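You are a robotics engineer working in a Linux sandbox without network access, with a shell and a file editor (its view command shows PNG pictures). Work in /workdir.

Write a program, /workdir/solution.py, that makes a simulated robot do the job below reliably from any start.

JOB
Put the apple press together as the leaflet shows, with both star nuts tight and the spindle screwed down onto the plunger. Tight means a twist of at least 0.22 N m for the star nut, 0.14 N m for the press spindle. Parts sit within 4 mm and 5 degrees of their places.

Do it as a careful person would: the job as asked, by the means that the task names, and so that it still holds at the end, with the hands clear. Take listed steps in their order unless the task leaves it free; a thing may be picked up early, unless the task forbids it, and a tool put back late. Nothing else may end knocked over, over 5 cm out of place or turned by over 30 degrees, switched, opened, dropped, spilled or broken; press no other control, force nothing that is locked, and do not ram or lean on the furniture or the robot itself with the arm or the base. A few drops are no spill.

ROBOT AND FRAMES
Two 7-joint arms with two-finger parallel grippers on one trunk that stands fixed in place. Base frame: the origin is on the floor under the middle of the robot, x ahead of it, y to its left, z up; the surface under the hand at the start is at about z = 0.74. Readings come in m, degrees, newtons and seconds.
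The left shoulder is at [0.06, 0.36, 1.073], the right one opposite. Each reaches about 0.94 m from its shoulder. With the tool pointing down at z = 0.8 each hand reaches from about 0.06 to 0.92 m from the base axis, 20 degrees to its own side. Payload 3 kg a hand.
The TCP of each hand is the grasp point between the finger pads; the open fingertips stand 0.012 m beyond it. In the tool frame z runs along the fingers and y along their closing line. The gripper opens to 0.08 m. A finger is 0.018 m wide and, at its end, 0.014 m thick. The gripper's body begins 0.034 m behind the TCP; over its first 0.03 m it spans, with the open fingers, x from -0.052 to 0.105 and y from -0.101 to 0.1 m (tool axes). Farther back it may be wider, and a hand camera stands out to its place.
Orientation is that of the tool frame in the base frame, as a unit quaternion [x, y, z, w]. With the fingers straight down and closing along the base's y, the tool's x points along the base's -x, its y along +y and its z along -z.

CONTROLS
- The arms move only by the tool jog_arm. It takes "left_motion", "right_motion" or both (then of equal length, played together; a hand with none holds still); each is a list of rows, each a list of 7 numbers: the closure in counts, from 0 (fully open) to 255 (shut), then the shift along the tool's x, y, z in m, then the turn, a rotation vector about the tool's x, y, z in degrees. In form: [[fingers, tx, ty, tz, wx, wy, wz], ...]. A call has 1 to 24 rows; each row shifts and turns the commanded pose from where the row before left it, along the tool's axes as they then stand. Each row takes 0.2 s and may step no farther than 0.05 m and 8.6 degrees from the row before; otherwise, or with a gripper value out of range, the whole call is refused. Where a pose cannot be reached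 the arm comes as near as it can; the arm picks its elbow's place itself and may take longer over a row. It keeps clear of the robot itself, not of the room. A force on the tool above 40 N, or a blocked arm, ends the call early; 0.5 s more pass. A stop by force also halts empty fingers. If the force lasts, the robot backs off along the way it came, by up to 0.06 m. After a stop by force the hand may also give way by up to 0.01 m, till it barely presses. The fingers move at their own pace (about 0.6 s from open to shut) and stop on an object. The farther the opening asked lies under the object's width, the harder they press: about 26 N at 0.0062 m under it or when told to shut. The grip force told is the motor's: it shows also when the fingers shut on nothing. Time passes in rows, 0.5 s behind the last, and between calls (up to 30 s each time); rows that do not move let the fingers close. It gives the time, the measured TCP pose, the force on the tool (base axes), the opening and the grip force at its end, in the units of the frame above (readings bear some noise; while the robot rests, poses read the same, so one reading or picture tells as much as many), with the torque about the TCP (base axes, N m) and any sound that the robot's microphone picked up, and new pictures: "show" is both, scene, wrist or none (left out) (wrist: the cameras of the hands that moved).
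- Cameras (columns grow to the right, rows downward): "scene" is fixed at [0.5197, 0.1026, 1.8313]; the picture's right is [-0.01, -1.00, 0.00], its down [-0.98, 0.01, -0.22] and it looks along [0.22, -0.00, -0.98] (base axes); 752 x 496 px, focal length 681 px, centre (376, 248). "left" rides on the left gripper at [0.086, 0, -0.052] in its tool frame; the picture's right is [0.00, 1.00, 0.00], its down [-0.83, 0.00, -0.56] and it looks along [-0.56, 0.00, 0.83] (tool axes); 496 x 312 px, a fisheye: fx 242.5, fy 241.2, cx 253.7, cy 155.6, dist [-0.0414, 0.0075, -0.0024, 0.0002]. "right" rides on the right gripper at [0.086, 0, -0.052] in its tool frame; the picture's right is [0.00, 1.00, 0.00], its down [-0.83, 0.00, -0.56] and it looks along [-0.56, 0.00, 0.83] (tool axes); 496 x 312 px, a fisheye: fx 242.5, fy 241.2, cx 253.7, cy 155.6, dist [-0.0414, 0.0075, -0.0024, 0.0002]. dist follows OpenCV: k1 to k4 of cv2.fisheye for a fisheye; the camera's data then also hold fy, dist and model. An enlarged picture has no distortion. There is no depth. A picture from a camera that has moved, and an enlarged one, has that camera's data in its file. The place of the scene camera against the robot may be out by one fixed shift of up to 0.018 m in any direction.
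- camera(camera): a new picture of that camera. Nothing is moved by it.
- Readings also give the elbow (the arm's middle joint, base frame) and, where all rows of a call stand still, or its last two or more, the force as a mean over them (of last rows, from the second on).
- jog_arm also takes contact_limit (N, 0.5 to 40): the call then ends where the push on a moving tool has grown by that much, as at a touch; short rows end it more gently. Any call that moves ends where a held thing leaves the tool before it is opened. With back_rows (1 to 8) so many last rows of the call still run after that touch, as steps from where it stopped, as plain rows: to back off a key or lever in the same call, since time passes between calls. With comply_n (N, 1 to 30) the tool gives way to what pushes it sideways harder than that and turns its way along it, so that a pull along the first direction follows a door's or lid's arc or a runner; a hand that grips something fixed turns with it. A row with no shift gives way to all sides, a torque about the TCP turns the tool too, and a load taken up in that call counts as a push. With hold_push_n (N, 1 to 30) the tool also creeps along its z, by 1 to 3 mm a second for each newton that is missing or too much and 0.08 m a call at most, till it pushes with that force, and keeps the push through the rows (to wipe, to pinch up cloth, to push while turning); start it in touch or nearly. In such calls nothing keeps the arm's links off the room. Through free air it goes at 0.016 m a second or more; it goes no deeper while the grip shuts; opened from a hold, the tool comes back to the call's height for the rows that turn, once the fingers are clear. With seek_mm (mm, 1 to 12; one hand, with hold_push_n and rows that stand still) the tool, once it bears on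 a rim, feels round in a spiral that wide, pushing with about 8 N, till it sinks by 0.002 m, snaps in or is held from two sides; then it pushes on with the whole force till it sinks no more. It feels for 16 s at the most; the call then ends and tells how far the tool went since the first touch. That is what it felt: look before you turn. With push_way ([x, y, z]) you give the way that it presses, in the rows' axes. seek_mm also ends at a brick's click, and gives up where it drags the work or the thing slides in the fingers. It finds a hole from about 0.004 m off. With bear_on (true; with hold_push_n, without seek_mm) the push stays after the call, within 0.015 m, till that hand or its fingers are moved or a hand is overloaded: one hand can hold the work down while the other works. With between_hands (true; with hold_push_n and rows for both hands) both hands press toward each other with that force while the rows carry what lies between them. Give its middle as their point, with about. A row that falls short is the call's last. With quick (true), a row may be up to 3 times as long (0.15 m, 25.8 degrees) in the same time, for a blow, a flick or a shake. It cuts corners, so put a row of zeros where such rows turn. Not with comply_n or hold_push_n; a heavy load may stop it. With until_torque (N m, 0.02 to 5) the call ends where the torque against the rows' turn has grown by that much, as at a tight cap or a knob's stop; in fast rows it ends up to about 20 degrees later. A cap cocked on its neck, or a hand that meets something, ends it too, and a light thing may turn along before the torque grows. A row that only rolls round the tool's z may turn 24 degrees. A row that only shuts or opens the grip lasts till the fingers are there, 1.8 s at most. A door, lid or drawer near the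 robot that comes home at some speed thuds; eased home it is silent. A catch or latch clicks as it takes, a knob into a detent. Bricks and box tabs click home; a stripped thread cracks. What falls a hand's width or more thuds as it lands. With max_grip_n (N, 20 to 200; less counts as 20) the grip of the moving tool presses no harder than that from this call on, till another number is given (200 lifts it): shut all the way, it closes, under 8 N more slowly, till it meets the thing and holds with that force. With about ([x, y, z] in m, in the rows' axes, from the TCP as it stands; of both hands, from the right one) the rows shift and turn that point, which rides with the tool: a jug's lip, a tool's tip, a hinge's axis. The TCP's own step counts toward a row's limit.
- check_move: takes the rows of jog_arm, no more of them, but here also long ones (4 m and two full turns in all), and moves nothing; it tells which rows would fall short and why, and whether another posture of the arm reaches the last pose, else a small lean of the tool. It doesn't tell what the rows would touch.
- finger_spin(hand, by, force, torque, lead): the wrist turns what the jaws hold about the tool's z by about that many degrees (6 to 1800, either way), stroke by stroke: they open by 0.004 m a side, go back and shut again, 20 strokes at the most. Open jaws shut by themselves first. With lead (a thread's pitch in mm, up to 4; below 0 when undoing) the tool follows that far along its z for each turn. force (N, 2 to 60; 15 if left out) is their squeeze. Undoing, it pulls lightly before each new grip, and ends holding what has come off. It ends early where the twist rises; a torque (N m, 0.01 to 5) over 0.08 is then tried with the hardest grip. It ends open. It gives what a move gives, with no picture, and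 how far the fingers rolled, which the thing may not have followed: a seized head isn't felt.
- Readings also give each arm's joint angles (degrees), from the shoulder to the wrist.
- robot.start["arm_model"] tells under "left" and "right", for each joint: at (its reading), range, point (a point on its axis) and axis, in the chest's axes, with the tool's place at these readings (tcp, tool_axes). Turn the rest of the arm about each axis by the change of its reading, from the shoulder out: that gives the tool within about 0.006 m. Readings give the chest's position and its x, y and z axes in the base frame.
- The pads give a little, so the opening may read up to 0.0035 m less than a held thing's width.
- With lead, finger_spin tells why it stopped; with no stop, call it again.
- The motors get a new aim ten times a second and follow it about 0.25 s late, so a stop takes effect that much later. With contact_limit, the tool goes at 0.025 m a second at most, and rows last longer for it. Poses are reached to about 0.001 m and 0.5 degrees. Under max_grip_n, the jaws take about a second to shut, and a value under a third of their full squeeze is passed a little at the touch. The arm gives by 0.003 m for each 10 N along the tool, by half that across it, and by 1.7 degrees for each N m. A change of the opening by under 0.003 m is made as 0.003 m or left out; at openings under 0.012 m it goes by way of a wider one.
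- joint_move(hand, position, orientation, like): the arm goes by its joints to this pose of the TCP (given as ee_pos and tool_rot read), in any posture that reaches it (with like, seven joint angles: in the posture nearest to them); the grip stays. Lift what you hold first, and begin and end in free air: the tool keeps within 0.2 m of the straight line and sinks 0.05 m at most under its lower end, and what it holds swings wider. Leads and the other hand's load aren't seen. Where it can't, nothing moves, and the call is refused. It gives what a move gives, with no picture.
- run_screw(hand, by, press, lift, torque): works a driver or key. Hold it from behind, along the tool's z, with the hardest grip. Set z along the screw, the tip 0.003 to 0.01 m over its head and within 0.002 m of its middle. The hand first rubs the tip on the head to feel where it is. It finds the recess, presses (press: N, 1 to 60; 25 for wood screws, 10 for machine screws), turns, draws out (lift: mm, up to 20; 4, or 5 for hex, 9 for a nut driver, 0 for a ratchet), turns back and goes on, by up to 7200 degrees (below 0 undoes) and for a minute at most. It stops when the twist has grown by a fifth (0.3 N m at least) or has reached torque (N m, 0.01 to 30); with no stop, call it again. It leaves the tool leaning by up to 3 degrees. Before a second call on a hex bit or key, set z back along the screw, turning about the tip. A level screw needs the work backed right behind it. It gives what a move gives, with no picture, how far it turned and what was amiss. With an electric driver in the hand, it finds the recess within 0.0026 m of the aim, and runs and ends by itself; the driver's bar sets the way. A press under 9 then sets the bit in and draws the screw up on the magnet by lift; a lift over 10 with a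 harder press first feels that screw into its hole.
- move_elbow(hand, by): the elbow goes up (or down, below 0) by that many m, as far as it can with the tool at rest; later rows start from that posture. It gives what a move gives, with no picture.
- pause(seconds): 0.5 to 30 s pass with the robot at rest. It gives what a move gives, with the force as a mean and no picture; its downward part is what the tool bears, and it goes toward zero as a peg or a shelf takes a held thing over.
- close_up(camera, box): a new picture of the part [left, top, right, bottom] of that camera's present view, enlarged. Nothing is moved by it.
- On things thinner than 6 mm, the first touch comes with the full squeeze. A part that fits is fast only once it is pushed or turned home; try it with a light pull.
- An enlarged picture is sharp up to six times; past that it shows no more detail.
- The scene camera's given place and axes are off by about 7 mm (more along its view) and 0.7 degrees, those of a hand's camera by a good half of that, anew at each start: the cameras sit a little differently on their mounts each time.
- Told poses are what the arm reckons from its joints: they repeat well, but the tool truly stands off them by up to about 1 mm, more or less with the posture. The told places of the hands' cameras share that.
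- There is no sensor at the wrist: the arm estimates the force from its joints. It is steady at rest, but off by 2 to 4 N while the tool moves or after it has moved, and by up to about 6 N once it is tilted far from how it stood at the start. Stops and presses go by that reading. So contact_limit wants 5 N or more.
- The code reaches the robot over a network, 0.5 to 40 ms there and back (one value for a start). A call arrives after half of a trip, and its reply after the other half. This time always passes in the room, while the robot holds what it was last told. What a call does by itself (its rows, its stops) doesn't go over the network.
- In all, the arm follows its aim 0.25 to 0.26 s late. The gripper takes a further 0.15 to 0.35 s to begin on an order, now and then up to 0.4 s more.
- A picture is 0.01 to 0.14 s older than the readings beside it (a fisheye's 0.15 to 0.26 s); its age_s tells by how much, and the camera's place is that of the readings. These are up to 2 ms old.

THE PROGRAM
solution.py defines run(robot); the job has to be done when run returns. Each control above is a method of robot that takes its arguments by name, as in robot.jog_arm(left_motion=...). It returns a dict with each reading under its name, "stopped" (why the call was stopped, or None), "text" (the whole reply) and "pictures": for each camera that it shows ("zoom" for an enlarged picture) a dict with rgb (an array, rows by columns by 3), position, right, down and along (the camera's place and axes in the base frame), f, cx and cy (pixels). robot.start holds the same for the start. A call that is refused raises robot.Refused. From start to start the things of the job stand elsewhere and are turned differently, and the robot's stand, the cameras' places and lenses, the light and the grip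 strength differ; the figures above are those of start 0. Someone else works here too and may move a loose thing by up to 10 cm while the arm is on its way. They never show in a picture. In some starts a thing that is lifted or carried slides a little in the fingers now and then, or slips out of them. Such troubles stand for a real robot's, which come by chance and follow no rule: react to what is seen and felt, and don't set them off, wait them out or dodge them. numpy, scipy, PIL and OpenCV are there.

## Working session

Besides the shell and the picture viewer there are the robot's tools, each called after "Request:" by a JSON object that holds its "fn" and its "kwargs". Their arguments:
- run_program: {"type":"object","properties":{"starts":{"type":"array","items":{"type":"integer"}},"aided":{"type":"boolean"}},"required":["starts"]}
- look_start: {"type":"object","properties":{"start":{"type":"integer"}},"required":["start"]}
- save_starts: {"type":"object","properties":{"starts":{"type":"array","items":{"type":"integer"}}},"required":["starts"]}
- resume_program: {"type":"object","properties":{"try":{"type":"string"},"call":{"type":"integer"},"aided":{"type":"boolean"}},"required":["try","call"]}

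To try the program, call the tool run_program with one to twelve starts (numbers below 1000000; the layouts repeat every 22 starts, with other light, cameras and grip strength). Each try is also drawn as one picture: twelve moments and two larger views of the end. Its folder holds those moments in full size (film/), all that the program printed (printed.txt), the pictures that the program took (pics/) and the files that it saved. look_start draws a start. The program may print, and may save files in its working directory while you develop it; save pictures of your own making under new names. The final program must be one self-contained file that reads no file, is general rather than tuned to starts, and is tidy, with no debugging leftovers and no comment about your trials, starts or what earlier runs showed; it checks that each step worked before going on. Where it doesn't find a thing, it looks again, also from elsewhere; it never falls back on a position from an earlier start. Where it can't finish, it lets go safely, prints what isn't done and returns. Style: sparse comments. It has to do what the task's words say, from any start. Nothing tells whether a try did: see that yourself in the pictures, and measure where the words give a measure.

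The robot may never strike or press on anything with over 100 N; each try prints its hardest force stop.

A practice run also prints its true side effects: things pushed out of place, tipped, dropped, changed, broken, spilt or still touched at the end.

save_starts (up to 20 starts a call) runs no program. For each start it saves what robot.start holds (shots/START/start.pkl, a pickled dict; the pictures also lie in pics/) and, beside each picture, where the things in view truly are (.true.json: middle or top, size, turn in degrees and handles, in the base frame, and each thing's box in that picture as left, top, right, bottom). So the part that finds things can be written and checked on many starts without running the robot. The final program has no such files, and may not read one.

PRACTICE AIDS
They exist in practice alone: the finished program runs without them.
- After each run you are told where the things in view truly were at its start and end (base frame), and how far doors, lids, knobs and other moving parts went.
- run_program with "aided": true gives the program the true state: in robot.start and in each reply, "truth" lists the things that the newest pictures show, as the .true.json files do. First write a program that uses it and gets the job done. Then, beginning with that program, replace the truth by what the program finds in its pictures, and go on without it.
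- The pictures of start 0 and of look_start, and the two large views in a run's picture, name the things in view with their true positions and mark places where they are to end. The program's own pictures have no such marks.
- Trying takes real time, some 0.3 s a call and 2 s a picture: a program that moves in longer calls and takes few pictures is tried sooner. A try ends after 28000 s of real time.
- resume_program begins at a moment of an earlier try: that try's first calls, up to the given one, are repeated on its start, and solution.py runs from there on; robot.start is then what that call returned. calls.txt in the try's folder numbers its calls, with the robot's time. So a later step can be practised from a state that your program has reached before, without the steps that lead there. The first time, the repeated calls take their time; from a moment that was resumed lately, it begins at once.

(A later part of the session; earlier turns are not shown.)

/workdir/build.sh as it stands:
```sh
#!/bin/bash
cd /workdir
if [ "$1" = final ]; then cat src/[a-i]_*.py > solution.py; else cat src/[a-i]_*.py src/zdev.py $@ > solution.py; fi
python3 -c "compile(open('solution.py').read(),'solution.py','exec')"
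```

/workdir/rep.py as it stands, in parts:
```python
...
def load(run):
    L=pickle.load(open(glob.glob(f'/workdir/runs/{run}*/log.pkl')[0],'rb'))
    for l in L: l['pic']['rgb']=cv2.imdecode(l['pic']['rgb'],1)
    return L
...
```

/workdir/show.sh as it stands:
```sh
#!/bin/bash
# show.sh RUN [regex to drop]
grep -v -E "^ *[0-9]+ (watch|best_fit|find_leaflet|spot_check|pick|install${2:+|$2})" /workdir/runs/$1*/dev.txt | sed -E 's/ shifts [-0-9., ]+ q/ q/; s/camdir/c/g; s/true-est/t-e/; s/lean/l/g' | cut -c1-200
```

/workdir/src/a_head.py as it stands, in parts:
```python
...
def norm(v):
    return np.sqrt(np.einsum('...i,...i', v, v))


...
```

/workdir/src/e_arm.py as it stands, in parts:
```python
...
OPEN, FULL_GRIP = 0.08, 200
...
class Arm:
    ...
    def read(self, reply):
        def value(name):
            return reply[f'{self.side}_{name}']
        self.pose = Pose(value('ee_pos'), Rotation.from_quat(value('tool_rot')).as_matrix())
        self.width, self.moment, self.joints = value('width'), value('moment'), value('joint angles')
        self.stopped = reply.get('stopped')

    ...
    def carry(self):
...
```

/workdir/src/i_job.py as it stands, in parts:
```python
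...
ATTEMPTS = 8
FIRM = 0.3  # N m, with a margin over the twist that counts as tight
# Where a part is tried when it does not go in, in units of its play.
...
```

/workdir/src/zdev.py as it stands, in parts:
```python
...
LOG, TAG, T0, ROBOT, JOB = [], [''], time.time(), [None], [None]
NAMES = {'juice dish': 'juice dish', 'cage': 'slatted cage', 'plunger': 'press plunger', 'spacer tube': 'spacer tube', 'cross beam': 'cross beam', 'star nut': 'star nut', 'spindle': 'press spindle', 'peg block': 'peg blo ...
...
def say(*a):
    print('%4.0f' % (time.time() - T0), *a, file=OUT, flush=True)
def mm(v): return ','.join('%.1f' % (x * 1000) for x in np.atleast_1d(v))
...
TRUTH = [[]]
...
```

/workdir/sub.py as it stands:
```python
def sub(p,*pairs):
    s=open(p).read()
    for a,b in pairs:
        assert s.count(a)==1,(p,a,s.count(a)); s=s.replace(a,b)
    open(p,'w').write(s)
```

Request:
{"fn": "run_program", "kwargs": {"starts": [14,15,16,17], "aided": true}}

```text
start 14: the program ran to its end; ended at 1385 s after 687 calls; force stops 0; side effects: none; picture: runs/038_start14/film.png
truly, at the start (base frame, m): juice dish middle [0.628, 0.358, 0.755], turned -93.0 degrees; slatted cage middle [0.807, 0.503, 0.782], turned -51.0 degrees; press plunger middle [0.796, 0.321, 0.798], turned -86.0 degrees; spacer tube middle [0.829, -0.117, 0.851], turned -101.0 degrees; spacer tube middle [0.817, -0.18, 0.851], turned -101.0 degrees; cross beam middle [0.613, -0.085, 0.755], turned -80.0 degrees; star nut middle [0.716, -0.066, 0.751], turned -118.0 degrees; star nut middle [0.707, -0.248, 0.751], turned -115.0 degrees; press spindle middle [0.802, -0.264, 0.792], turned -101.0 degrees; apple press base middle [0.77, 0.11, 0.832], turned -90.0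 degrees
truly, at the end (base frame, m): juice dish middle [0.769, 0.111, 0.772], turned -139.0 degrees; slatted cage middle [0.77, 0.111, 0.803], turned -78.0 degrees; press plunger middle [0.769, 0.111, 0.824], turned -160.0 degrees; spacer tube middle [0.769, 0.213, 0.823], turned -122.0 degrees; spacer tube middle [0.768, 0.007, 0.823], turned -89.0 degrees; cross beam middle [0.769, 0.109, 0.905], turned -90.0 degrees; star nut middle [0.769, 0.213, 0.923], turned -69.0 degrees; star nut middle [0.769, 0.007, 0.923], turned -128.0 degrees; press spindle middle [0.769, 0.109, 0.93], turned -89.0 degrees

start 15: the program ran to its end; ended at 1408 s after 717 calls; force stops 0; side effects: none; picture: runs/038_start15/film.png
truly, at the start (base frame, m): juice dish middle [0.661, 0.332, 0.755], turned -90.0 degrees; slatted cage middle [0.83, 0.504, 0.782], turned -70.0 degrees; press plunger middle [0.838, 0.333, 0.798], turned -111.0 degrees; spacer tube middle [0.865, -0.102, 0.851], turned -111.0 degrees; spacer tube middle [0.842, -0.163, 0.851], turned -111.0 degrees; cross beam middle [0.631, -0.194, 0.755], turned -95.0 degrees; star nut middle [0.698, -0.141, 0.751], turned -104.0 degrees; star nut middle [0.707, -0.249, 0.751], turned -91.0 degrees; press spindle middle [0.813, -0.243, 0.792], turned -111.0 degrees; peg block middle [0.839, -0.173, 0.78], turned -111.0 degrees; apple press base middle [0.77, 0.11, 0.832], turned -90.0 degrees
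truly, at the end (base frame, m): juice dish middle [0.77, 0.111, 0.772], turned -129.0 degrees; slatted cage middle [0.77, 0.11, 0.803], turned -89.0 degrees; press plunger middle [0.771, 0.11, 0.824], turned -112.0 degrees; spacer tube middle [0.769, 0.007, 0.823], turned -105.0 degrees; spacer tube middle [0.771, 0.213, 0.823], turned -90.0 degrees; cross beam middle [0.769, 0.109, 0.905], turned -90.0 degrees; star nut middle [0.77, 0.213, 0.923], turned -107.0 degrees; star nut middle [0.77, 0.007, 0.923], turned -90.0 degrees; press spindle middle [0.769, 0.109, 0.93], turned -93.0 degrees
trouble: the plunger is not where it was

start 16: the program ran to its end; ended at 1442 s after 705 calls; force stops 0; side effects: none; picture: runs/038_start16/film.png
truly, at the start (base frame, m): juice dish middle [0.628, 0.338, 0.755], turned -84.0 degrees; slatted cage middle [0.71, 0.537, 0.782], turned -71.0 degrees; press plunger middle [0.795, 0.302, 0.798], turned -101.0 degrees; spacer tube middle [0.821, -0.144, 0.851], turned -91.0 degrees; spacer tube middle [0.82, -0.209, 0.851], turned -91.0 degrees; cross beam middle [0.616, -0.151, 0.755], turned -92.0 degrees; star nut middle [0.75, -0.051, 0.751], turned -91.0 degrees; star nut middle [0.737, -0.118, 0.751], turned -87.0 degrees; press spindle middle [0.818, -0.294, 0.792], turned -91.0 degrees; peg block middle [0.819, -0.219, 0.78], turned -91.0 degrees
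truly, at the end (base frame, m): juice dish middle [0.769, 0.11, 0.772], turned -124.0 degrees; slatted cage middle [0.769, 0.11, 0.803], turned -91.0 degrees; press plunger middle [0.77, 0.11, 0.824], turned -69.0 degrees; spacer tube middle [0.771, 0.213, 0.823], turned -121.0 degrees; spacer tube middle [0.769, 0.007, 0.823], turned -76.0 degrees; cross beam middle [0.769, 0.11, 0.905], turned -90.0 degrees; star nut middle [0.77, 0.007, 0.923], turned 171.0 degrees; star nut middle [0.77, 0.213, 0.923], turned -144.0 degrees; press spindle middle [0.769, 0.11, 0.93], turned -80.0 degrees

start 17: the program ran to its end; ended at 1446 s after 741 calls; force stops 0; side effects: none; picture: runs/038_start17/film.png
truly, at the start (base frame, m): juice dish middle [0.66, 0.35, 0.755], turned -90.0 degrees; slatted cage middle [0.81, 0.517, 0.782], turned -102.0 degrees; press plunger middle [0.847, 0.308, 0.798], turned -91.0 degrees; spacer tube middle [0.81, -0.084, 0.851], turned -71.0 degrees; spacer tube middle [0.831, -0.145, 0.851], turned -71.0 degrees; cross beam middle [0.587, -0.125, 0.755], turned -81.0 degrees; star nut middle [0.688, -0.14, 0.751], turned -96.0 degrees; star nut middle [0.706, -0.207, 0.751], turned -102.0 degrees; press spindle middle [0.858, -0.226, 0.792], turned -71.0 degrees; peg block middle [0.834, -0.155, 0.78], turned -71.0 degrees
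truly, at the end (base frame, m): juice dish middle [0.769, 0.11, 0.772], turned -147.0 degrees; slatted cage middle [0.769, 0.11, 0.803], turned 168.0 degrees; press plunger middle [0.769, 0.11, 0.824], turned -79.0 degrees; spacer tube middle [0.769, 0.213, 0.823], turned -13.0 degrees; spacer tube middle [0.768, 0.007, 0.823], turned -60.0 degrees; cross beam middle [0.768, 0.109, 0.905], turned -90.0 degrees; star nut middle [0.769, 0.213, 0.923], turned -119.0 degrees; star nut middle [0.768, 0.007, 0.923], turned -102.0 degrees; press spindle middle [0.768, 0.109, 0.93], turned -44.0 degrees
trouble: the cage slipped out of the left hand
```

```bash
cd /workdir; grep -E "!!|END|off aim|RELAY|check_move|LOST|heard|twist [0-9-]|wrench" runs/038_start*/dev.txt | cut -c10-170
```

```text
start14/dev.txt: 145    off aim lower left 0.6,0.5,4.9 [-0.1  0.1 -0.2] n 2 c 186 [14.4, 48.7, 10.3, 83.4, -11.1, 48.4, -31.6] []
start14/dev.txt: 147    off aim insert left 0.6,0.5,4.9 [-0.1 -0.1 -0.1] n 1 c 187 [14.4, 48.6, 10.2, 83.5, -11.1, 48.2, -31.6] []
start14/dev.txt: 182    off aim travel left 3.9,4.8,-0.8 [-0.6  0.1 -0.2] n 19 c 249 [-2.4, -6.4, 1.6, 115.8, 0.8, 70.7, -1.3] []
start14/dev.txt: 457 twist 0.32 [(' nut', '769.0,213.0', -61.0), ('base', '769.0,110.0', -90.0)]  [4s c503 v106]
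start14/dev.txt: 461 twist 0.69 [(' nut', '769.0,214.0', -69.0), ('base', '769.0,111.0', -90.0)]  [3s c507 v106]
start14/dev.txt: 461 wrench True  [8s c507 v106]
start14/dev.txt: 613 twist 0.44 [(' nut', '769.0,7.0', -122.0), ('base', '769.0,110.0', -90.0)]  [4s c592 v123]
start14/dev.txt: 617 twist 0.75 [(' nut', '769.0,7.0', -128.0), ('base', '769.0,110.0', -90.0)]  [4s c596 v123]
start14/dev.txt: 617 wrench True  [7s c596 v123]
start14/dev.txt: 760    off aim twist left 0.5,1.3,0.2 [ 0.1 -0.1  1.5] n 1 c 680 [11.7, 43.8, 11.5, 69.3, -8.7, 67.8, -54.0] []
start14/dev.txt: 760 twist 0.66 [('ndle', '769.0,109.0', -89.0), ('base', '769.0,110.0', -90.0)]  [4s c680 v140]
start14/dev.txt: 765 twist 0.66 [('ndle', '769.0,109.0', -89.0), ('base', '769.0,110.0', -90.0)]  [4s c684 v140]
start14/dev.txt: 765 wrench True  [9s c684 v140]
start14/dev.txt: 766 END undone [] calls 687 views 141 robot time 1385.0
start15/dev.txt: 146 !! spot_check: the plunger is not where it was q [0.08] call 196 view 42
start15/dev.txt: 468 twist 0.02 [(' nut', '770.0,213.0', -101.0), ('base', '770.0,110.0', -90.0)]  [3s c536 v118]
start15/dev.txt: 472 twist 0.41 [(' nut', '770.0,213.0', -107.0), ('base', '770.0,110.0', -90.0)]  [3s c540 v118]
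start15/dev.txt: 475 twist 0.41 [(' nut', '770.0,213.0', -107.0), ('base', '770.0,110.0', -90.0)]  [3s c544 v118]
start15/dev.txt: 475 wrench True  [9s c544 v118]
start15/dev.txt: 620 twist 0.38 [(' nut', '770.0,7.0', -86.0), ('base', '770.0,110.0', -90.0)]  [3s c623 v135]
start15/dev.txt: 625 twist 0.28 [(' nut', '770.0,7.0', -89.0), ('base', '770.0,110.0', -90.0)]  [4s c627 v135]
start15/dev.txt: 628 twist 0.49 [(' nut', '770.0,7.0', -90.0), ('base', '770.0,110.0', -90.0)]  [3s c631 v135]
start15/dev.txt: 628 wrench True  [10s c631 v135]
start15/dev.txt: 755 twist 0.44 [('ndle', '769.0,109.0', -93.0), ('base', '770.0,110.0', -90.0)]  [4s c710 v151]
start15/dev.txt: 759 twist 0.38 [('ndle', '769.0,109.0', -93.0), ('base', '770.0,110.0', -90.0)]  [5s c714 v151]
start15/dev.txt: 759 wrench True  [9s c714 v151]
start15/dev.txt: 761 END undone [] calls 717 views 152 robot time 1408.1
start16/dev.txt: 464 twist 0.44 [(' nut', '770.0,213.0', -138.0), ('base', '770.0,110.0', -90.0)]  [3s c528 v122]
start16/dev.txt: 467 twist 0.43 [(' nut', '770.0,213.0', -144.0), ('base', '770.0,110.0', -90.0)]  [3s c532 v122]
start16/dev.txt: 467 wrench True  [6s c532 v122]
start16/dev.txt: 612 twist 0.71 [(' nut', '770.0,7.0', 175.0), ('base', '770.0,110.0', -90.0)]  [4s c611 v139]
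start16/dev.txt: 616 twist 0.34 [(' nut', '770.0,7.0', 171.0), ('base', '770.0,110.0', -90.0)]  [4s c615 v139]
start16/dev.txt: 616 wrench True  [7s c615 v139]
start16/dev.txt: 765 twist 0.66 [('ndle', '769.0,110.0', -80.0), ('base', '770.0,110.0', -90.0)]  [5s c698 v156]
start16/dev.txt: 769 twist 0.88 [('ndle', '769.0,110.0', -80.0), ('base', '770.0,110.0', -90.0)]  [4s c702 v156]
start16/dev.txt: 769 wrench True  [9s c702 v156]
start16/dev.txt: 771 END undone [] calls 705 views 157 robot time 1441.5
start17/dev.txt: 124    call 160 jog_arm ['heard: thud', 'stopped in row 7 (left hand): the held thing left the tool; the commanded pose is now the measured one'
start17/dev.txt: 124 !! travel: the cage slipped out of the left hand q [] call 160 view 33
start17/dev.txt: 200    off aim travel left 3.7,3.9,-1.6 [-0.1 -0.  -0.7] n 14 c 282 [8.8, -6.6, -8.9, 116.1, -1.0, 70.4, -0.3] []
start17/dev.txt: 471 twist 0.22 [(' nut', '769.0,213.0', -114.0), ('base', '770.0,110.0', -90.0)]  [4s c530 v115]
start17/dev.txt: 474 twist 0.31 [(' nut', '769.0,213.0', -116.0), ('base', '770.0,110.0', -90.0)]  [3s c534 v115]
start17/dev.txt: 478 twist 0.15 [(' nut', '769.0,213.0', -118.0), ('base', '770.0,110.0', -90.0)]  [4s c538 v115]
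start17/dev.txt: 481 twist 0.27 [(' nut', '769.0,213.0', -118.0), ('base', '770.0,110.0', -90.0)]  [4s c542 v115]
start17/dev.txt: 481 wrench False  [14s c542 v115]
start17/dev.txt: 495 twist 0.27 [(' nut', '769.0,213.0', -118.0), ('base', '770.0,110.0', -90.0)]  [5s c550 v116]
start17/dev.txt: 500 twist 0.79 [(' nut', '769.0,213.0', -118.0), ('base', '770.0,110.0', -90.0)]  [5s c554 v116]
start17/dev.txt: 504 twist 0.20 [(' nut', '769.0,213.0', -119.0), ('base', '770.0,110.0', -90.0)]  [4s c558 v116]
start17/dev.txt: 507 twist 0.45 [(' nut', '769.0,213.0', -119.0), ('base', '770.0,110.0', -90.0)]  [4s c562 v116]
start17/dev.txt: 507 wrench True  [17s c562 v116]
start17/dev.txt: 637 twist 0.10 [(' nut', '769.0,7.0', -99.0), ('base', '769.0,110.0', -90.0)]  [4s c642 v133]
start17/dev.txt: 640 twist 0.19 [(' nut', '768.0,7.0', -102.0), ('base', '769.0,110.0', -90.0)]  [4s c646 v133]
start17/dev.txt: 644 twist 0.36 [(' nut', '768.0,7.0', -102.0), ('base', '769.0,110.0', -90.0)]  [4s c650 v133]
start17/dev.txt: 648 twist 0.41 [(' nut', '768.0,7.0', -102.0), ('base', '769.0,110.0', -90.0)]  [4s c654 v133]
start17/dev.txt: 648 wrench True  [15s c654 v133]
start17/dev.txt: 790 twist 0.67 [('ndle', '768.0,109.0', -44.0), ('base', '769.0,110.0', -90.0)]  [3s c734 v150]
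start17/dev.txt: 794 twist 0.64 [('ndle', '768.0,109.0', -44.0), ('base', '769.0,110.0', -90.0)]  [4s c738 v150]
start17/dev.txt: 794 wrench True  [7s c738 v150]
start17/dev.txt: 795 END undone [] calls 741 views 151 robot time 1446.3
```

```bash
cd /workdir && cat > t20.py <<'E'
import pickle,sys,glob,numpy as np
for f in sorted(glob.glob(f'runs/{sys.argv[1]}*/log.pkl')):
    L=pickle.load(open(f,'rb')); print(f); out=''
    for i,l in enumerate(L):
        if l['tag']=='follow_thread':
            T=[t for t in l['truth'] if t['name'] in('star nut','press spindle') and t['centre'][2]>0.82 and np.linalg.norm(np.array(t['centre'][:2])-l['p'][:2])<0.01]
            out+=' %d@%d'%(T[0]['yaw'],T[0]['centre'][2]*1000)
            if i+1==len(L) or L[i+1]['tag']!='follow_thread': print('   ',out); out=''
E
python3 t20.py 038; grep -h "fingers rolled" runs/038_start17/dev.txt | cut -c1-80; head -3 runs/038_start17/calls.txt; ls runs/038_start17
```

```text
runs/038_start14/log.pkl
     -29@929 -29@926 -30@923 -50@923
     -89@929 -91@926 -92@923 -110@923
     -87@937 -87@934 -87@930 -87@930
runs/038_start15/log.pkl
     -76@929 -76@926 -77@923 -94@923
     -61@929 -62@926 -63@923 -81@923
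     -94@937 -95@934 -90@930
runs/038_start16/log.pkl
     -105@929 -105@926 -105@923 -127@923
     -152@929 -152@926 -153@923 -172@923
     -76@937 -75@934 -75@930 -77@930
runs/038_start17/log.pkl
     -89@929 -90@926 -90@923 -110@923 -118@923
     -74@929 -74@926 -62@923 -94@923
     -44@937 -44@934 -44@930 -43@930
 390    call 511 finger_spin ['fingers rolled: 720.0']
 421    call 515 finger_spin ['fingers rolled: 720.0']
 457    call 519 finger_spin ['fingers rolled: 720.0']
 466    call 523 finger_spin ['fingers rolled: 11.0', 'stopped: the twist at the
 489    call 543 finger_spin ['fingers rolled: 1.0', 'stopped: the twist at the 
 562    call 623 finger_spin ['fingers rolled: 720.0']
 589    call 627 finger_spin ['fingers rolled: 720.0']
 621    call 631 finger_spin ['fingers rolled: 720.0']
 631    call 635 finger_spin ['fingers rolled: 22.0', 'stopped: the twist at the
 711    call 715 finger_spin ['fingers rolled: 720.0']
 745    call 719 finger_spin ['fingers rolled: 720.0']
 776    call 723 finger_spin ['fingers rolled: 720.0']
 785    call 727 finger_spin ['fingers rolled: 1.0', 'stopped: the twist at the 
1 0.1 s check_move
2 2.8 s jog_arm
3 2.8 s check_move
calls.txt
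dev.txt
film
film.png
log.pkl
pics
printed.txt
solution.py
```

```bash
cd /workdir && python3 - <<'E'
from sub import sub
sub('src/i_job.py',("FIRM = 0.3  #","FIRM = 0.25  #"))
E
./show.sh 038_start14 "find|wound|unwind" | sed -n 8,18p;  ./show.sh 038_start17 "wound|unwind" | sed -n 18,36p
```

```text
 108 lower at 0.2,0.1,0.3 stopped True F [0.5, 1.0, -1.8] J [38, 61, -1, 72, -20, 34, -37] b33  [2s c125 v24]
 110 inspect juice dish (769.5,111.2,756.3) l0.1 | t-e 0.5,-0.2,0.7 tilt 0 off 0.6,0.6,-0.4 q0.75 [0s c130 v26]
 118    wound right [16.0, -20.0, -26.0, 134.0, -10.0, 65.0, -5.0]
 119 choose cage left grasp0 cost 0.00 pick(779.9,459.0,801.8) l0@-159 c150 place(725.3,85.3,822.7) l0@-169 c120  [2s c150 v30]
 126 measure cage (803.7,503.1,768.6) l0.2 | t-e 0.1,0.9,1.4 tilt 0 slid 2.7 q0.79 [0s c166 v33]
 139 measure cage (766.6,111.1,793.7) l0.5 | t-e 1.1,-0.3,0.3 tilt 0 slid 2.3 q0.67 [0s c176 v35]
 145    off aim lower left 0.6,0.5,4.9 [-0.1  0.1 -0.2] n 2 c 186 [14.4, 48.7, 10.3, 83.4, -11.1, 48.4, -31.6] []
 145 lower at 0.6,0.5,0.9 stopped False F [-2.9, 2.0, 7.1] J [14, 49, 10, 83, -11, 48, -32] b48  [3s c186 v35]
 147    off aim insert left 0.6,0.5,4.9 [-0.1 -0.1 -0.1] n 1 c 187 [14.4, 48.6, 10.2, 83.5, -11.1, 48.2, -31.6] []
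 149 inspect cage (769.4,111.6,760.9) l0.3 | t-e 1.4,-0.7,0.1 tilt 0 off 0.4,1.0,0.3 q0.73 [0s c191 v37]
 156 choose plunger left grasp0 cost 0.28 pick(795.5,321.8,826.7) l0@-48 c134 place(769.1,110.6,853.2) l0@-169 c60  [1s c208 v41]
 107 inspect juice dish (770.4,110.4,756.6) l0.2 | t-e 0.7,-0.4,0.4 tilt 0 off 0.4,-0.1,-0.5 q0.74 [0s c127 v26]
 113    wound right [18.0, -20.0, -28.0, 133.0, -11.0, 66.0, -4.0]
 114 choose cage left grasp0 cost 0.00 pick(777.6,478.4,802.2) l0@-146 c139 place(726.3,85.1,823.1) l0@160 c120  [2s c143 v30]
 122 measure cage (810.3,517.2,769.3) l0.4 | t-e -1.4,0.5,0.7 tilt 0 slid 1.8 q0.70 [0s c158 v33]
 124    call 160 jog_arm ['heard: thud', 'stopped in row 7 (left hand): the held thing left the tool; the commanded pose is now the measured one']
 124 !! travel: the cage slipped out of the left hand q [] call 160 view 33
 139 examine cage (759.5,542.8,794.5) l90.0 | t-e -1.1,-0.8,1.5 tilt 90  [8s c183 v39]
 139 find cage (759.5,542.8,794.5) l90.0 | t-e -1.1,-0.8,1.5 tilt 90  [9s c183 v39]
 140 choose cage left grasp3 cost 2.49 pick(684.9,564.5,830.2) l79@-54 c-154 place(719.5,110.4,830.2) l15@90 c90  [2s c186 v39]
 147 measure cage (761.1,543.0,826.1) l89.7 | t-e -2.7,0.1,-0.3 tilt 90 slid 0.9 q0.73 [0s c200 v42]
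 158 measure cage (767.8,111.1,795.9) l0.7 | t-e 0.7,-0.3,0.1 tilt 0 slid 3.0 q0.64 [0s c210 v44]
 163 lower at 0.4,0.8,0.9 stopped True F [1.1, -1.7, 1.0] J [20, 48, 4, 82, -20, 57, -54] b55  [2s c219 v44]
 165 inspect cage (769.8,110.8,761.1) l0.1 | t-e 1.1,-0.7,-0.1 tilt 0 off -0.2,0.3,0.0 q0.68 [0s c224 v46]
 172 choose plunger left grasp0 cost 0.39 pick(847.7,308.1,827.7) l0@-91 c107 place(770.0,110.4,853.6) l0@160 c120  [1s c239 v50]
 178 measure plunger (847.7,306.5,770.4) l0.2 | t-e -0.8,0.4,1.1 tilt 0 slid 0.3 q0.73 [0s c252 v53]
 186 measure plunger (767.9,111.7,877.3) l0.2 | t-e -1.0,0.1,-0.8 tilt 0 slid 2.3 q0.67 [0s c262 v55]
 195 lower at 1.3,0.2,1.4 stopped True F [0.1, -0.9, 0.4] J [18, 52, 3, 71, -2, 56, -40] b57  [5s c273 v55]
 197 inspect plunger (770.0,111.2,766.7) l0.3 | t-e 0.7,-1.3,0.8 tilt 0 off 0.1,0.7,0.1 q0.66 [0s c278 v57]
 200    off aim travel left 3.7,3.9,-1.6 [-0.1 -0.  -0.7] n 14 c 282 [8.8, -6.6, -8.9, 116.1, -1.0, 70.4, -0.3] []
```

```bash
cd /workdir && cat > src/zdrop.py <<'E'


# ---- dev only: lets parts fall on the way, to exercise the recoveries
import random
DROPPED = set()
_follow2 = Arm.follow
def follow2(self, poses, **o):
    part = self.load
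    if part and TAG[0] == 'travel' and id(part) not in DROPPED and len(poses) > 5:
        DROPPED.add(id(part))
        rng = random.Random(int(part.pose.p[1] * 1e6))
        if rng.random() < CHANCE.get(part.name, 0):
            k = max(1, int(len(poses) * rng.uniform(*SPAN)) - 3)
            if k > 18: _follow2(self, poses[:k - 10]); poses, k = poses[k - 10:], 10
            rows = self.rows(poses[:k + 3])[self.side + '_motion']
            for r in rows[k:]: r[0] = int(np.clip(255 * (1 - (self.width + 0.008) / OPEN), 0, 255))
            rows += [[rows[-1][0], 0, 0, 0, 0, 0, 0]]
            self.robot.jog_arm(**{self.side + '_motion': rows})
            self.read(self.robot.jog_arm(**{self.side + '_motion': [[255, 0, 0, 0, 0, 0, 0]] * 4}))
            self.aim, self.shift = poses[:k + 3][-1], None
            t = [t for t in TRUTH[0] if t['name'] == NAMES[part.name]]
            say(f'## DROP {part.name} at {k}/{len(poses)} from {mm((self.pose @ self.grip).p)} w {mm(self.width)} ->', [(mm(x['centre']), x['tilt']) for x in t])
            self.carry()
            return _follow2(self, poses[k + 3:] or poses[-1:], **o)
    return _follow2(self, poses, **o)
Arm.follow = follow2
SPAN = (0.1, 0.8)
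CHANCE = {'juice dish': 0.6, 'cage': 0.6, 'plunger': 0.7, 'spacer tube': 0.5, 'cross beam': 0.7, 'star nut': 0.5, 'spindle': 0.7}
E
./build.sh src/zdrop.py; cat > q.sh <<'E'
#!/bin/bash
cd /workdir/runs; grep -E "!!|##|END|RELAY|check_move|examine|LOST|stopped in|Error|wrench F${2:+|$2}" $1*/dev.txt | sed -E 's/^[0-9]+_start//; s/\/dev.txt//; s/true-est/t-e/' | grep -v -E "examine star nut \([0-9.,-]+\) lean0.*v(1|2)[0-9]\]" | cut -c1-190
E
chmod +x q.sh
```

```text
(no output)
```

Request:
{"fn": "run_program", "kwargs": {"starts": [18,19,20,21], "aided": true}}

```text
start 18: the program ran to its end; ended at 605 s after 430 calls; force stops 0; side effects: none; picture: runs/039_start18/film.png
truly, at the start (base frame, m): juice dish middle [0.652, 0.347, 0.755], turned -88.0 degrees; slatted cage middle [0.816, 0.514, 0.782], turned -97.0 degrees; press plunger middle [0.82, 0.346, 0.798], turned -98.0 degrees; spacer tube middle [0.81, -0.118, 0.851], turned -94.0 degrees; spacer tube middle [0.805, -0.183, 0.851], turned -94.0 degrees; cross beam middle [0.603, -0.087, 0.755], turned -74.0 degrees; star nut middle [0.693, -0.155, 0.751], turned -78.0 degrees; star nut middle [0.707, -0.259, 0.751], turned -91.0 degrees; press spindle middle [0.799, -0.268, 0.792], turned -94.0 degrees; peg block middle [0.804, -0.193, 0.78], turned -94.0 degrees; apple press base middle [0.77, 0.11, 0.832], turned -90.0 degrees
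truly, at the end (base frame, m): juice dish middle [0.77, 0.11, 0.772], turned -146.0 degrees; slatted cage middle [0.77, 0.109, 0.803], turned -25.0 degrees; press plunger middle [0.846, 0.471, 0.77], turned 116.0 degrees; spacer tube middle [0.81, -0.118, 0.851], turned -94.0 degrees; spacer tube middle [0.805, -0.183, 0.851], turned -94.0 degrees; cross beam middle [0.603, -0.087, 0.755], turned -74.0 degrees; star nut middle [0.693, -0.155, 0.751], turned -78.0 degrees; star nut middle [0.707, -0.259, 0.751], turned -91.0 degrees; press spindle middle [0.799, -0.268, 0.792], turned -94.0 degrees
trouble: the cage slipped out of the left hand
trouble: the plunger slipped out of the left hand
trouble: no way to bring the plunger to its place
trouble: no way to bring the plunger to its place
trouble: no way to bring the plunger to its place
trouble: the plunger is not where it was
trouble: no way to bring the plunger to its place
trouble: no way to bring the plunger to its place
trouble: no way to bring the plunger to its place
stopped, as too many attempts failed; not done: plunger in the cage, spacer tube on its rod, spacer tube on its rod, cross beam on the tubes, star nut tight, star nut tight, spindle screwed down

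start 19: the program ran to its end; ended at 1584 s after 769 calls; force stops 0; side effects: none; picture: runs/039_start19/film.png
truly, at the start (base frame, m): juice dish middle [0.625, 0.365, 0.755], turned -94.0 degrees; slatted cage middle [0.827, 0.472, 0.782], turned -90.0 degrees; press plunger middle [0.838, 0.34, 0.798], turned -92.0 degrees; spacer tube middle [0.896, -0.148, 0.851], turned -125.0 degrees; spacer tube middle [0.858, -0.201, 0.851], turned -125.0 degrees; cross beam middle [0.622, -0.165, 0.755], turned -91.0 degrees; star nut middle [0.711, -0.145, 0.751], turned -69.0 degrees; star nut middle [0.697, -0.228, 0.751], turned -92.0 degrees; press spindle middle [0.809, -0.271, 0.792], turned -125.0 degrees; peg block middle [0.853, -0.21, 0.78], turned -125.0 degrees; apple press base middle [0.77, 0.11, 0.832], turned -90.0 degrees
truly, at the end (base frame, m): juice dish middle [0.771, 0.11, 0.772], turned -151.0 degrees; slatted cage middle [0.772, 0.11, 0.803], turned -116.0 degrees; press plunger middle [0.771, 0.111, 0.824], turned -111.0 degrees; spacer tube middle [0.771, 0.007, 0.823], turned -93.0 degrees; spacer tube middle [0.77, 0.213, 0.823], turned -73.0 degrees; cross beam middle [0.646, 0.006, 0.758], turned -70.0 degrees; star nut middle [0.711, -0.145, 0.751], turned -69.0 degrees; star nut middle [0.697, -0.228, 0.751], turned -92.0 degrees; press spindle middle [0.809, -0.271, 0.792], turned -125.0 degrees
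trouble: the spacer tube slipped out of the right hand
trouble: the cross beam slipped out of the left hand
trouble: the cross beam was not found
trouble: the cross beam was not found
trouble: the cross beam was not found
trouble: the cross beam was not found
trouble: the cross beam was not found
trouble: the cross beam was not found
trouble: the cross beam was not found
stopped, as too many attempts failed; not done: cross beam on the tubes, star nut tight, star nut tight, spindle screwed down

start 20: the program ran to its end; ended at 1738 s after 1070 calls; force stops 1, the hardest at 40 N; side effects: none; picture: runs/039_start20/film.png
truly, at the start (base frame, m): juice dish middle [0.688, 0.34, 0.755], turned -86.0 degrees; slatted cage middle [0.716, 0.503, 0.782], turned -85.0 degrees; press plunger middle [0.842, 0.346, 0.798], turned -96.0 degrees; spacer tube middle [0.816, -0.113, 0.851], turned -77.0 degrees; spacer tube middle [0.831, -0.177, 0.851], turned -77.0 degrees; cross beam middle [0.617, -0.187, 0.755], turned -111.0 degrees; star nut middle [0.728, -0.112, 0.751], turned -83.0 degrees; star nut middle [0.735, -0.195, 0.751], turned -79.0 degrees; press spindle middle [0.85, -0.259, 0.792], turned -77.0 degrees; apple press base middle [0.77, 0.11, 0.832], turned -90.0 degrees
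truly, at the end (base frame, m): juice dish middle [0.771, 0.11, 0.772], turned 172.0 degrees; slatted cage middle [0.77, 0.109, 0.803], turned 43.0 degrees; press plunger middle [0.77, 0.11, 0.824], turned -150.0 degrees; spacer tube middle [0.77, 0.213, 0.823], turned -31.0 degrees; spacer tube middle [0.769, 0.007, 0.823], turned -54.0 degrees; cross beam middle [0.77, 0.109, 0.905], turned -90.0 degrees; star nut middle [0.769, 0.213, 0.923], turned -120.0 degrees; star nut middle [0.77, 0.007, 0.923], turned -74.0 degrees; press spindle middle [1.03, -0.226, 0.788], turned -82.0 degrees
trouble: the juice dish slipped out of the left hand
trouble: the cage slipped out of the left hand
trouble: the plunger slipped out of the left hand
trouble: the spacer tube slipped out of the right hand
trouble: the right hand was stopped on its way
trouble: the cross beam slipped out of the left hand
trouble: the star nut slipped out of the right hand
trouble: the spindle slipped out of the right hand
trouble: no way to bring the spindle to its place
trouble: no way to bring the spindle to its place
trouble: no way to bring the spindle to its place
trouble: no way to bring the spindle to its place
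trouble: no way to bring the spindle to its place
trouble: no way to bring the spindle to its place
trouble: no way to bring the spindle to its place
stopped, as too many attempts failed; not done: spindle screwed down

start 21: the program ran to its end; ended at 668 s after 462 calls; force stops 0; side effects: none; picture: runs/039_start21/film.png
truly, at the start (base frame, m): juice dish middle [0.66, 0.342, 0.755], turned -93.0 degrees; slatted cage middle [0.66, 0.516, 0.782], turned -57.0 degrees; press plunger middle [0.829, 0.311, 0.798], turned -105.0 degrees; spacer tube middle [0.79, -0.095, 0.851], turned -75.0 degrees; spacer tube middle [0.807, -0.158, 0.851], turned -75.0 degrees; cross beam middle [0.621, -0.175, 0.755], turned -98.0 degrees; star nut middle [0.702, -0.106, 0.751], turned -114.0 degrees; star nut middle [0.702, -0.174, 0.751], turned -74.0 degrees; press spindle middle [0.829, -0.24, 0.792], turned -75.0 degrees; apple press base middle [0.77, 0.11, 0.832], turned -90.0 degrees; peg block middle [0.809, -0.168, 0.78], turned -75.0 degrees
truly, at the end (base frame, m): juice dish middle [0.77, 0.11, 0.772], turned -164.0 degrees; slatted cage middle [0.769, 0.109, 0.803], turned 82.0 degrees; press plunger middle [0.866, -0.022, 0.77], turned -171.0 degrees; spacer tube middle [0.79, -0.095, 0.851], turned -75.0 degrees; spacer tube middle [0.807, -0.158, 0.851], turned -75.0 degrees; cross beam middle [0.621, -0.175, 0.755], turned -98.0 degrees; star nut middle [0.702, -0.106, 0.751], turned -114.0 degrees; star nut middle [0.702, -0.174, 0.751], turned -74.0 degrees; press spindle middle [0.829, -0.24, 0.792], turned -75.0 degrees
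trouble: the juice dish slipped out of the left hand
trouble: the cage slipped out of the left hand
trouble: the plunger slipped out of the left hand
trouble: no way to bring the plunger to its place
trouble: no way to bring the plunger to its place
trouble: no way to bring the plunger to its place
trouble: no way to bring the plunger to its place
trouble: no way to bring the plunger to its place
trouble: no way to bring the plunger to its place
trouble: no way to bring the plunger to its place
stopped, as too many attempts failed; not done: plunger in the cage, spacer tube on its rod, spacer tube on its rod, cross beam on the tubes, star nut tight, star nut tight, spindle screwed down
```

```bash
cd /workdir; ./q.sh 039
```

```text
18: 118 ## DROP cage at 16/42 from 644.7,370.9,827.8 w 0.0 -> [('644.0,415.0,782.0', 0)]
18: 118 !! travel: the cage slipped out of the left hand q [] call 156 view 33
18: 131 examine cage (644.8,414.4,740.1) lean0.1 | t-e -0.8,0.5,-0.1 tilt 0  [6s c178 v39]
18: 176 ## DROP plunger at 2/23 from 821.0,312.2,878.1 w 0.0 -> [('846.0,471.0,770.0', 105)]
18: 176 !! travel: the plunger slipped out of the left hand q [] call 254 view 53
18: 190 examine plunger (795.2,454.7,785.9) lean104.9 | t-e -1.3,0.0,-1.4 tilt 105  [7s c277 v59]
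18: 191 !! choose: no way to bring the plunger to its place q [] call 277 view 59
18: 205 examine plunger (795.2,454.8,785.9) lean104.9 | t-e -1.4,-0.0,-1.4 tilt 105  [7s c299 v65]
18: 206 !! choose: no way to bring the plunger to its place q [] call 299 view 65
18: 219 examine plunger (795.2,454.7,785.9) lean104.8 | t-e -1.3,-0.0,-1.4 tilt 105  [7s c318 v71]
18: 220 !! choose: no way to bring the plunger to its place q [] call 318 view 71
18: 240 examine plunger (766.1,111.0,754.8) lean1.4 | t-e 80.5,361.2,-41.3 tilt 105  [13s c339 v77]
18: 247 !! spot_check: the plunger is not where it was q [0.16] call 348 view 78
18: 276 examine plunger None  [13s c371 v84]
18: 302 examine plunger (795.3,454.7,785.9) lean104.9 | t-e -1.4,0.0,-1.3 tilt 105  [12s c383 v86]
18: 303 !! choose: no way to bring the plunger to its place q [] call 383 view 86
18: 320 examine plunger (795.4,454.8,785.9) lean104.9 | t-e -1.5,-0.1,-1.4 tilt 105  [9s c402 v92]
18: 321 !! choose: no way to bring the plunger to its place q [] call 402 view 92
18: 337 examine plunger (795.4,454.8,785.6) lean104.9 | t-e -1.5,-0.1,-1.1 tilt 105  [9s c423 v98]
18: 338 !! choose: no way to bring the plunger to its place q [] call 423 view 98
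18: 344 END undone ['plunger in the cage', 'spacer tube on its rod', 'spacer tube on its rod', 'cross beam on the tubes', 'star nut tight', 'star nut tight', 'spindle screwed down'] calls 43
19: 211 ## DROP spacer tube at 1/15 from 873.3,-119.8,870.1 w 0.0 -> [('897.0,-148.0,851.0', 0), ('770.0,213.0,823.0', 0)]
19: 211 !! travel: the spacer tube slipped out of the right hand q [] call 329 view 68
19: 227 examine spacer tube (895.6,-148.2,784.7) lean0.1 | t-e 1.3,0.2,-0.2 tilt 0  [10s c353 v74]
19: 276 ## DROP cross beam at 11/20 from 715.5,31.3,935.8 w 0.0 -> [('646.0,6.0,758.0', 90)]
19: 276 !! travel: the cross beam slipped out of the left hand q [] call 430 view 90
19: 419 !! survey: the cross beam was not found q [0.23, 0.14, 0.22, 0.14, 0.22, 0.21] call 474 view 106
19: 529 examine cross beam None  [23s c514 v120]
19: 572 !! survey: the cross beam was not found q [0.22, 0.22, 0.19, 0.19, 0.26, 0.21] call 524 view 124
19: 713 !! survey: the cross beam was not found q [0.29, 0.22, 0.16, 0.22, 0.15, 0.23] call 564 view 140
19: 865 !! survey: the cross beam was not found q [0.22, 0.21, 0.18, 0.25, 0.21, 0.15] call 608 view 156
19: 985 examine cross beam None  [26s c648 v170]
19:1032 !! survey: the cross beam was not found q [0.22, 0.29, 0.22, 0.17, 0.2, 0.22] call 658 view 174
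19:1148 examine cross beam None  [23s c698 v188]
19:1196 !! survey: the cross beam was not found q [0.19, 0.22, 0.22, 0.19, 0.25, 0.21] call 708 view 192
19:1314 examine cross beam None  [28s c754 v206]
19:1363 !! survey: the cross beam was not found q [0.19, 0.23, 0.24, 0.21, 0.19, 0.3] call 764 view 210
19:1373 END undone ['cross beam on the tubes', 'star nut tight', 'star nut tight', 'spindle screwed down'] calls 769 views 211 robot time 1584.4
20:  88 ## DROP juice dish at 13/27 from 646.2,109.2,799.7 w 0.0 -> [('642.0,119.0,766.0', 8)]
20:  88 !! travel: the juice dish slipped out of the left hand q [] call 112 view 22
20:  99 examine juice dish (646.0,118.3,750.4) lean8.6 | t-e -1.8,0.6,0.8 tilt 8  [5s c136 v28]
20: 143 ## DROP cage at 10/22 from 647.8,109.4,828.5 w 0.0 -> [('638.0,112.0,804.0', 29)]
20: 143 !! travel: the cage slipped out of the left hand q [] call 212 view 42
20: 162 examine cage (659.6,110.3,766.6) lean29.1 | t-e -1.2,1.0,0.7 tilt 29  [10s c234 v48]
20: 208 ## DROP plunger at 10/27 from 646.3,129.8,825.7 w 0.0 -> [('611.0,154.0,798.0', 0)]
20: 208 !! travel: the plunger slipped out of the left hand q [] call 305 view 62
20: 224 examine plunger (612.0,154.0,740.1) lean0.1 | t-e -1.0,-0.1,1.4 tilt 0  [7s c327 v68]
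20: 328 ## DROP spacer tube at 1/14 from 830.6,-119.0,864.5 w 0.0 -> [('770.0,213.0,823.0', 0), ('830.0,-133.0,851.0', 0)]
20: 328 !! travel: the spacer tube slipped out of the right hand q [] call 477 view 98
20: 340    call 492 jog_arm ['stops so far: 1, the hardest at 40 N', 'stopped in row 15 (right hand): the force on the tool passed its limit at 40 N (the readings are from after the stop); t
20: 340 !! travel: the right hand was stopped on its way q [] call 493 view 102
20: 340 examine spacer tube None  [3s c493 v102]
20: 354 examine spacer tube (827.6,-128.3,785.4) lean3.0 | t-e 0.3,-1.0,-0.8 tilt 0  [10s c503 v104]
20: 410 ## DROP cross beam at 3/21 from 641.9,-108.1,832.4 w 0.0 -> [('631.0,-127.0,755.0', 0)]
20: 410 !! travel: the cross beam slipped out of the left hand q [] call 583 view 120
20: 424 examine cross beam (632.3,-127.8,740.2) lean0.1 | t-e -1.3,0.8,-0.1 tilt 0  [6s c607 v126]
20: 636 ## DROP star nut at 3/16 from 749.1,-138.8,857.2 w 0.0 -> [('769.0,213.0,923.0', 0), ('743.0,-168.0,751.0', 0)]
20: 636 !! travel: the star nut slipped out of the right hand q [] call 784 view 161
20: 653 examine star nut (743.3,-169.6,740.0) lean0.2 | t-e -0.3,1.6,0.2 tilt 0  [10s c809 v167]
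20: 850 ## DROP spindle at 1/26 from 896.6,-259.8,899.9 w 0.0 -> [('1030.0,-226.0,788.0', 180)]
20: 850 !! travel: the spindle slipped out of the right hand q [] call 917 view 187
20: 866 examine spindle (1029.4,-227.3,836.1) lean178.2 | t-e -0.9,0.9,-0.4 tilt 180  [7s c937 v193]
20: 868 !! choose: no way to bring the spindle to its place q [] call 937 view 193
20: 883 examine spindle (1029.6,-227.1,836.1) lean178.2 | t-e -1.1,0.8,-0.4 tilt 180  [7s c958 v199]
20: 885 !! choose: no way to bring the spindle to its place q [] call 958 view 199
20: 900 examine spindle (1029.6,-226.1,836.1) lean178.3 | t-e -1.0,0.3,-0.4 tilt 180  [7s c979 v205]
20: 902 !! choose: no way to bring the spindle to its place q [] call 979 view 205
20: 915 examine spindle (1029.9,-226.5,836.0) lean178.5 | t-e -1.2,0.6,-0.3 tilt 180  [6s c1000 v211]
20: 917 !! choose: no way to bring the spindle to its place q [] call 1000 view 211
20: 931 examine spindle (1029.5,-227.0,836.1) lean178.2 | t-e -1.0,0.7,-0.4 tilt 180  [6s c1021 v217]
20: 933 !! choose: no way to bring the spindle to its place q [] call 1021 view 217
20: 946 examine spindle (1029.8,-226.2,836.0) lean178.5 | t-e -1.0,0.4,-0.3 tilt 180  [6s c1042 v223]
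20: 948 !! choose: no way to bring the spindle to its place q [] call 1042 view 223
20: 961 examine spindle (1029.7,-227.3,836.1) lean178.3 | t-e -1.0,0.8,-0.4 tilt 180  [6s c1063 v229]
20: 963 !! choose: no way to bring the spindle to its place q [] call 1063 view 229
20: 969 END undone ['spindle screwed down'] calls 1070 views 230 robot time 1737.8
21:  82 ## DROP juice dish at 8/27 from 648.0,185.8,799.6 w 0.0 -> [('646.0,228.0,766.0', 9)]
21:  82 !! travel: the juice dish slipped out of the left hand q [] call 104 view 22
21:  92 examine juice dish (648.6,226.3,750.8) lean8.9 | t-e -0.3,1.5,0.4 tilt 9  [4s c128 v28]
21: 134 ## DROP cage at 10/21 from 666.3,108.6,827.8 w 0.0 -> [('646.0,108.0,805.0', 31)]
21: 134 !! travel: the cage slipped out of the left hand q [] call 202 view 42
21: 150 examine cage (668.9,107.7,768.1) lean31.1 | t-e -1.2,0.4,1.0 tilt 31  [9s c224 v48]
21: 195 ## DROP plunger at 12/22 from 787.4,148.4,963.5 w 0.0 -> [('866.0,-22.0,770.0', 105)]
21: 195 !! travel: the plunger slipped out of the left hand q [] call 293 view 62
21: 220 examine plunger None  [13s c315 v68]
21: 241 examine plunger (864.9,-80.6,785.8) lean104.6 | t-e -0.3,4.0,-1.5 tilt 105  [13s c323 v70]
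21: 244 !! choose: no way to bring the plunger to its place q [] call 323 view 70
21: 265 examine plunger (864.6,-78.8,787.0) lean106.2 | t-e -0.7,2.6,-1.3 tilt 105  [12s c344 v76]
21: 268 !! choose: no way to bring the plunger to its place q [] call 344 view 76
21: 291 examine plunger (865.2,-81.0,785.6) lean104.7 | t-e -0.6,4.4,-1.3 tilt 105  [14s c365 v82]
21: 295 !! choose: no way to bring the plunger to its place q [] call 365 view 82
21: 317 examine plunger (865.5,-80.5,785.6) lean104.7 | t-e -0.9,3.9,-1.3 tilt 105  [13s c386 v88]
21: 322 !! choose: no way to bring the plunger to its place q [] call 386 view 88
21: 345 examine plunger (865.6,-86.4,784.7) lean95.5 | t-e 2.3,8.2,-9.3 tilt 105  [14s c407 v94]
21: 347 !! choose: no way to bring the plunger to its place q [] call 407 view 94
21: 364 examine plunger (864.6,-80.5,785.8) lean104.9 | t-e -0.2,3.9,-1.3 tilt 105  [7s c432 v100]
21: 368 !! choose: no way to bring the plunger to its place q [] call 432 view 100
21: 388 examine plunger (864.9,-84.5,784.8) lean96.0 | t-e 2.8,6.3,-9.0 tilt 105  [11s c455 v106]
21: 390 !! choose: no way to bring the plunger to its place q [] call 455 view 106
21: 396 END undone ['plunger in the cage', 'spacer tube on its rod', 'spacer tube on its rod', 'cross beam on the tubes', 'star nut tight', 'star nut tight', 'spindle screwed down'] calls 46
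```

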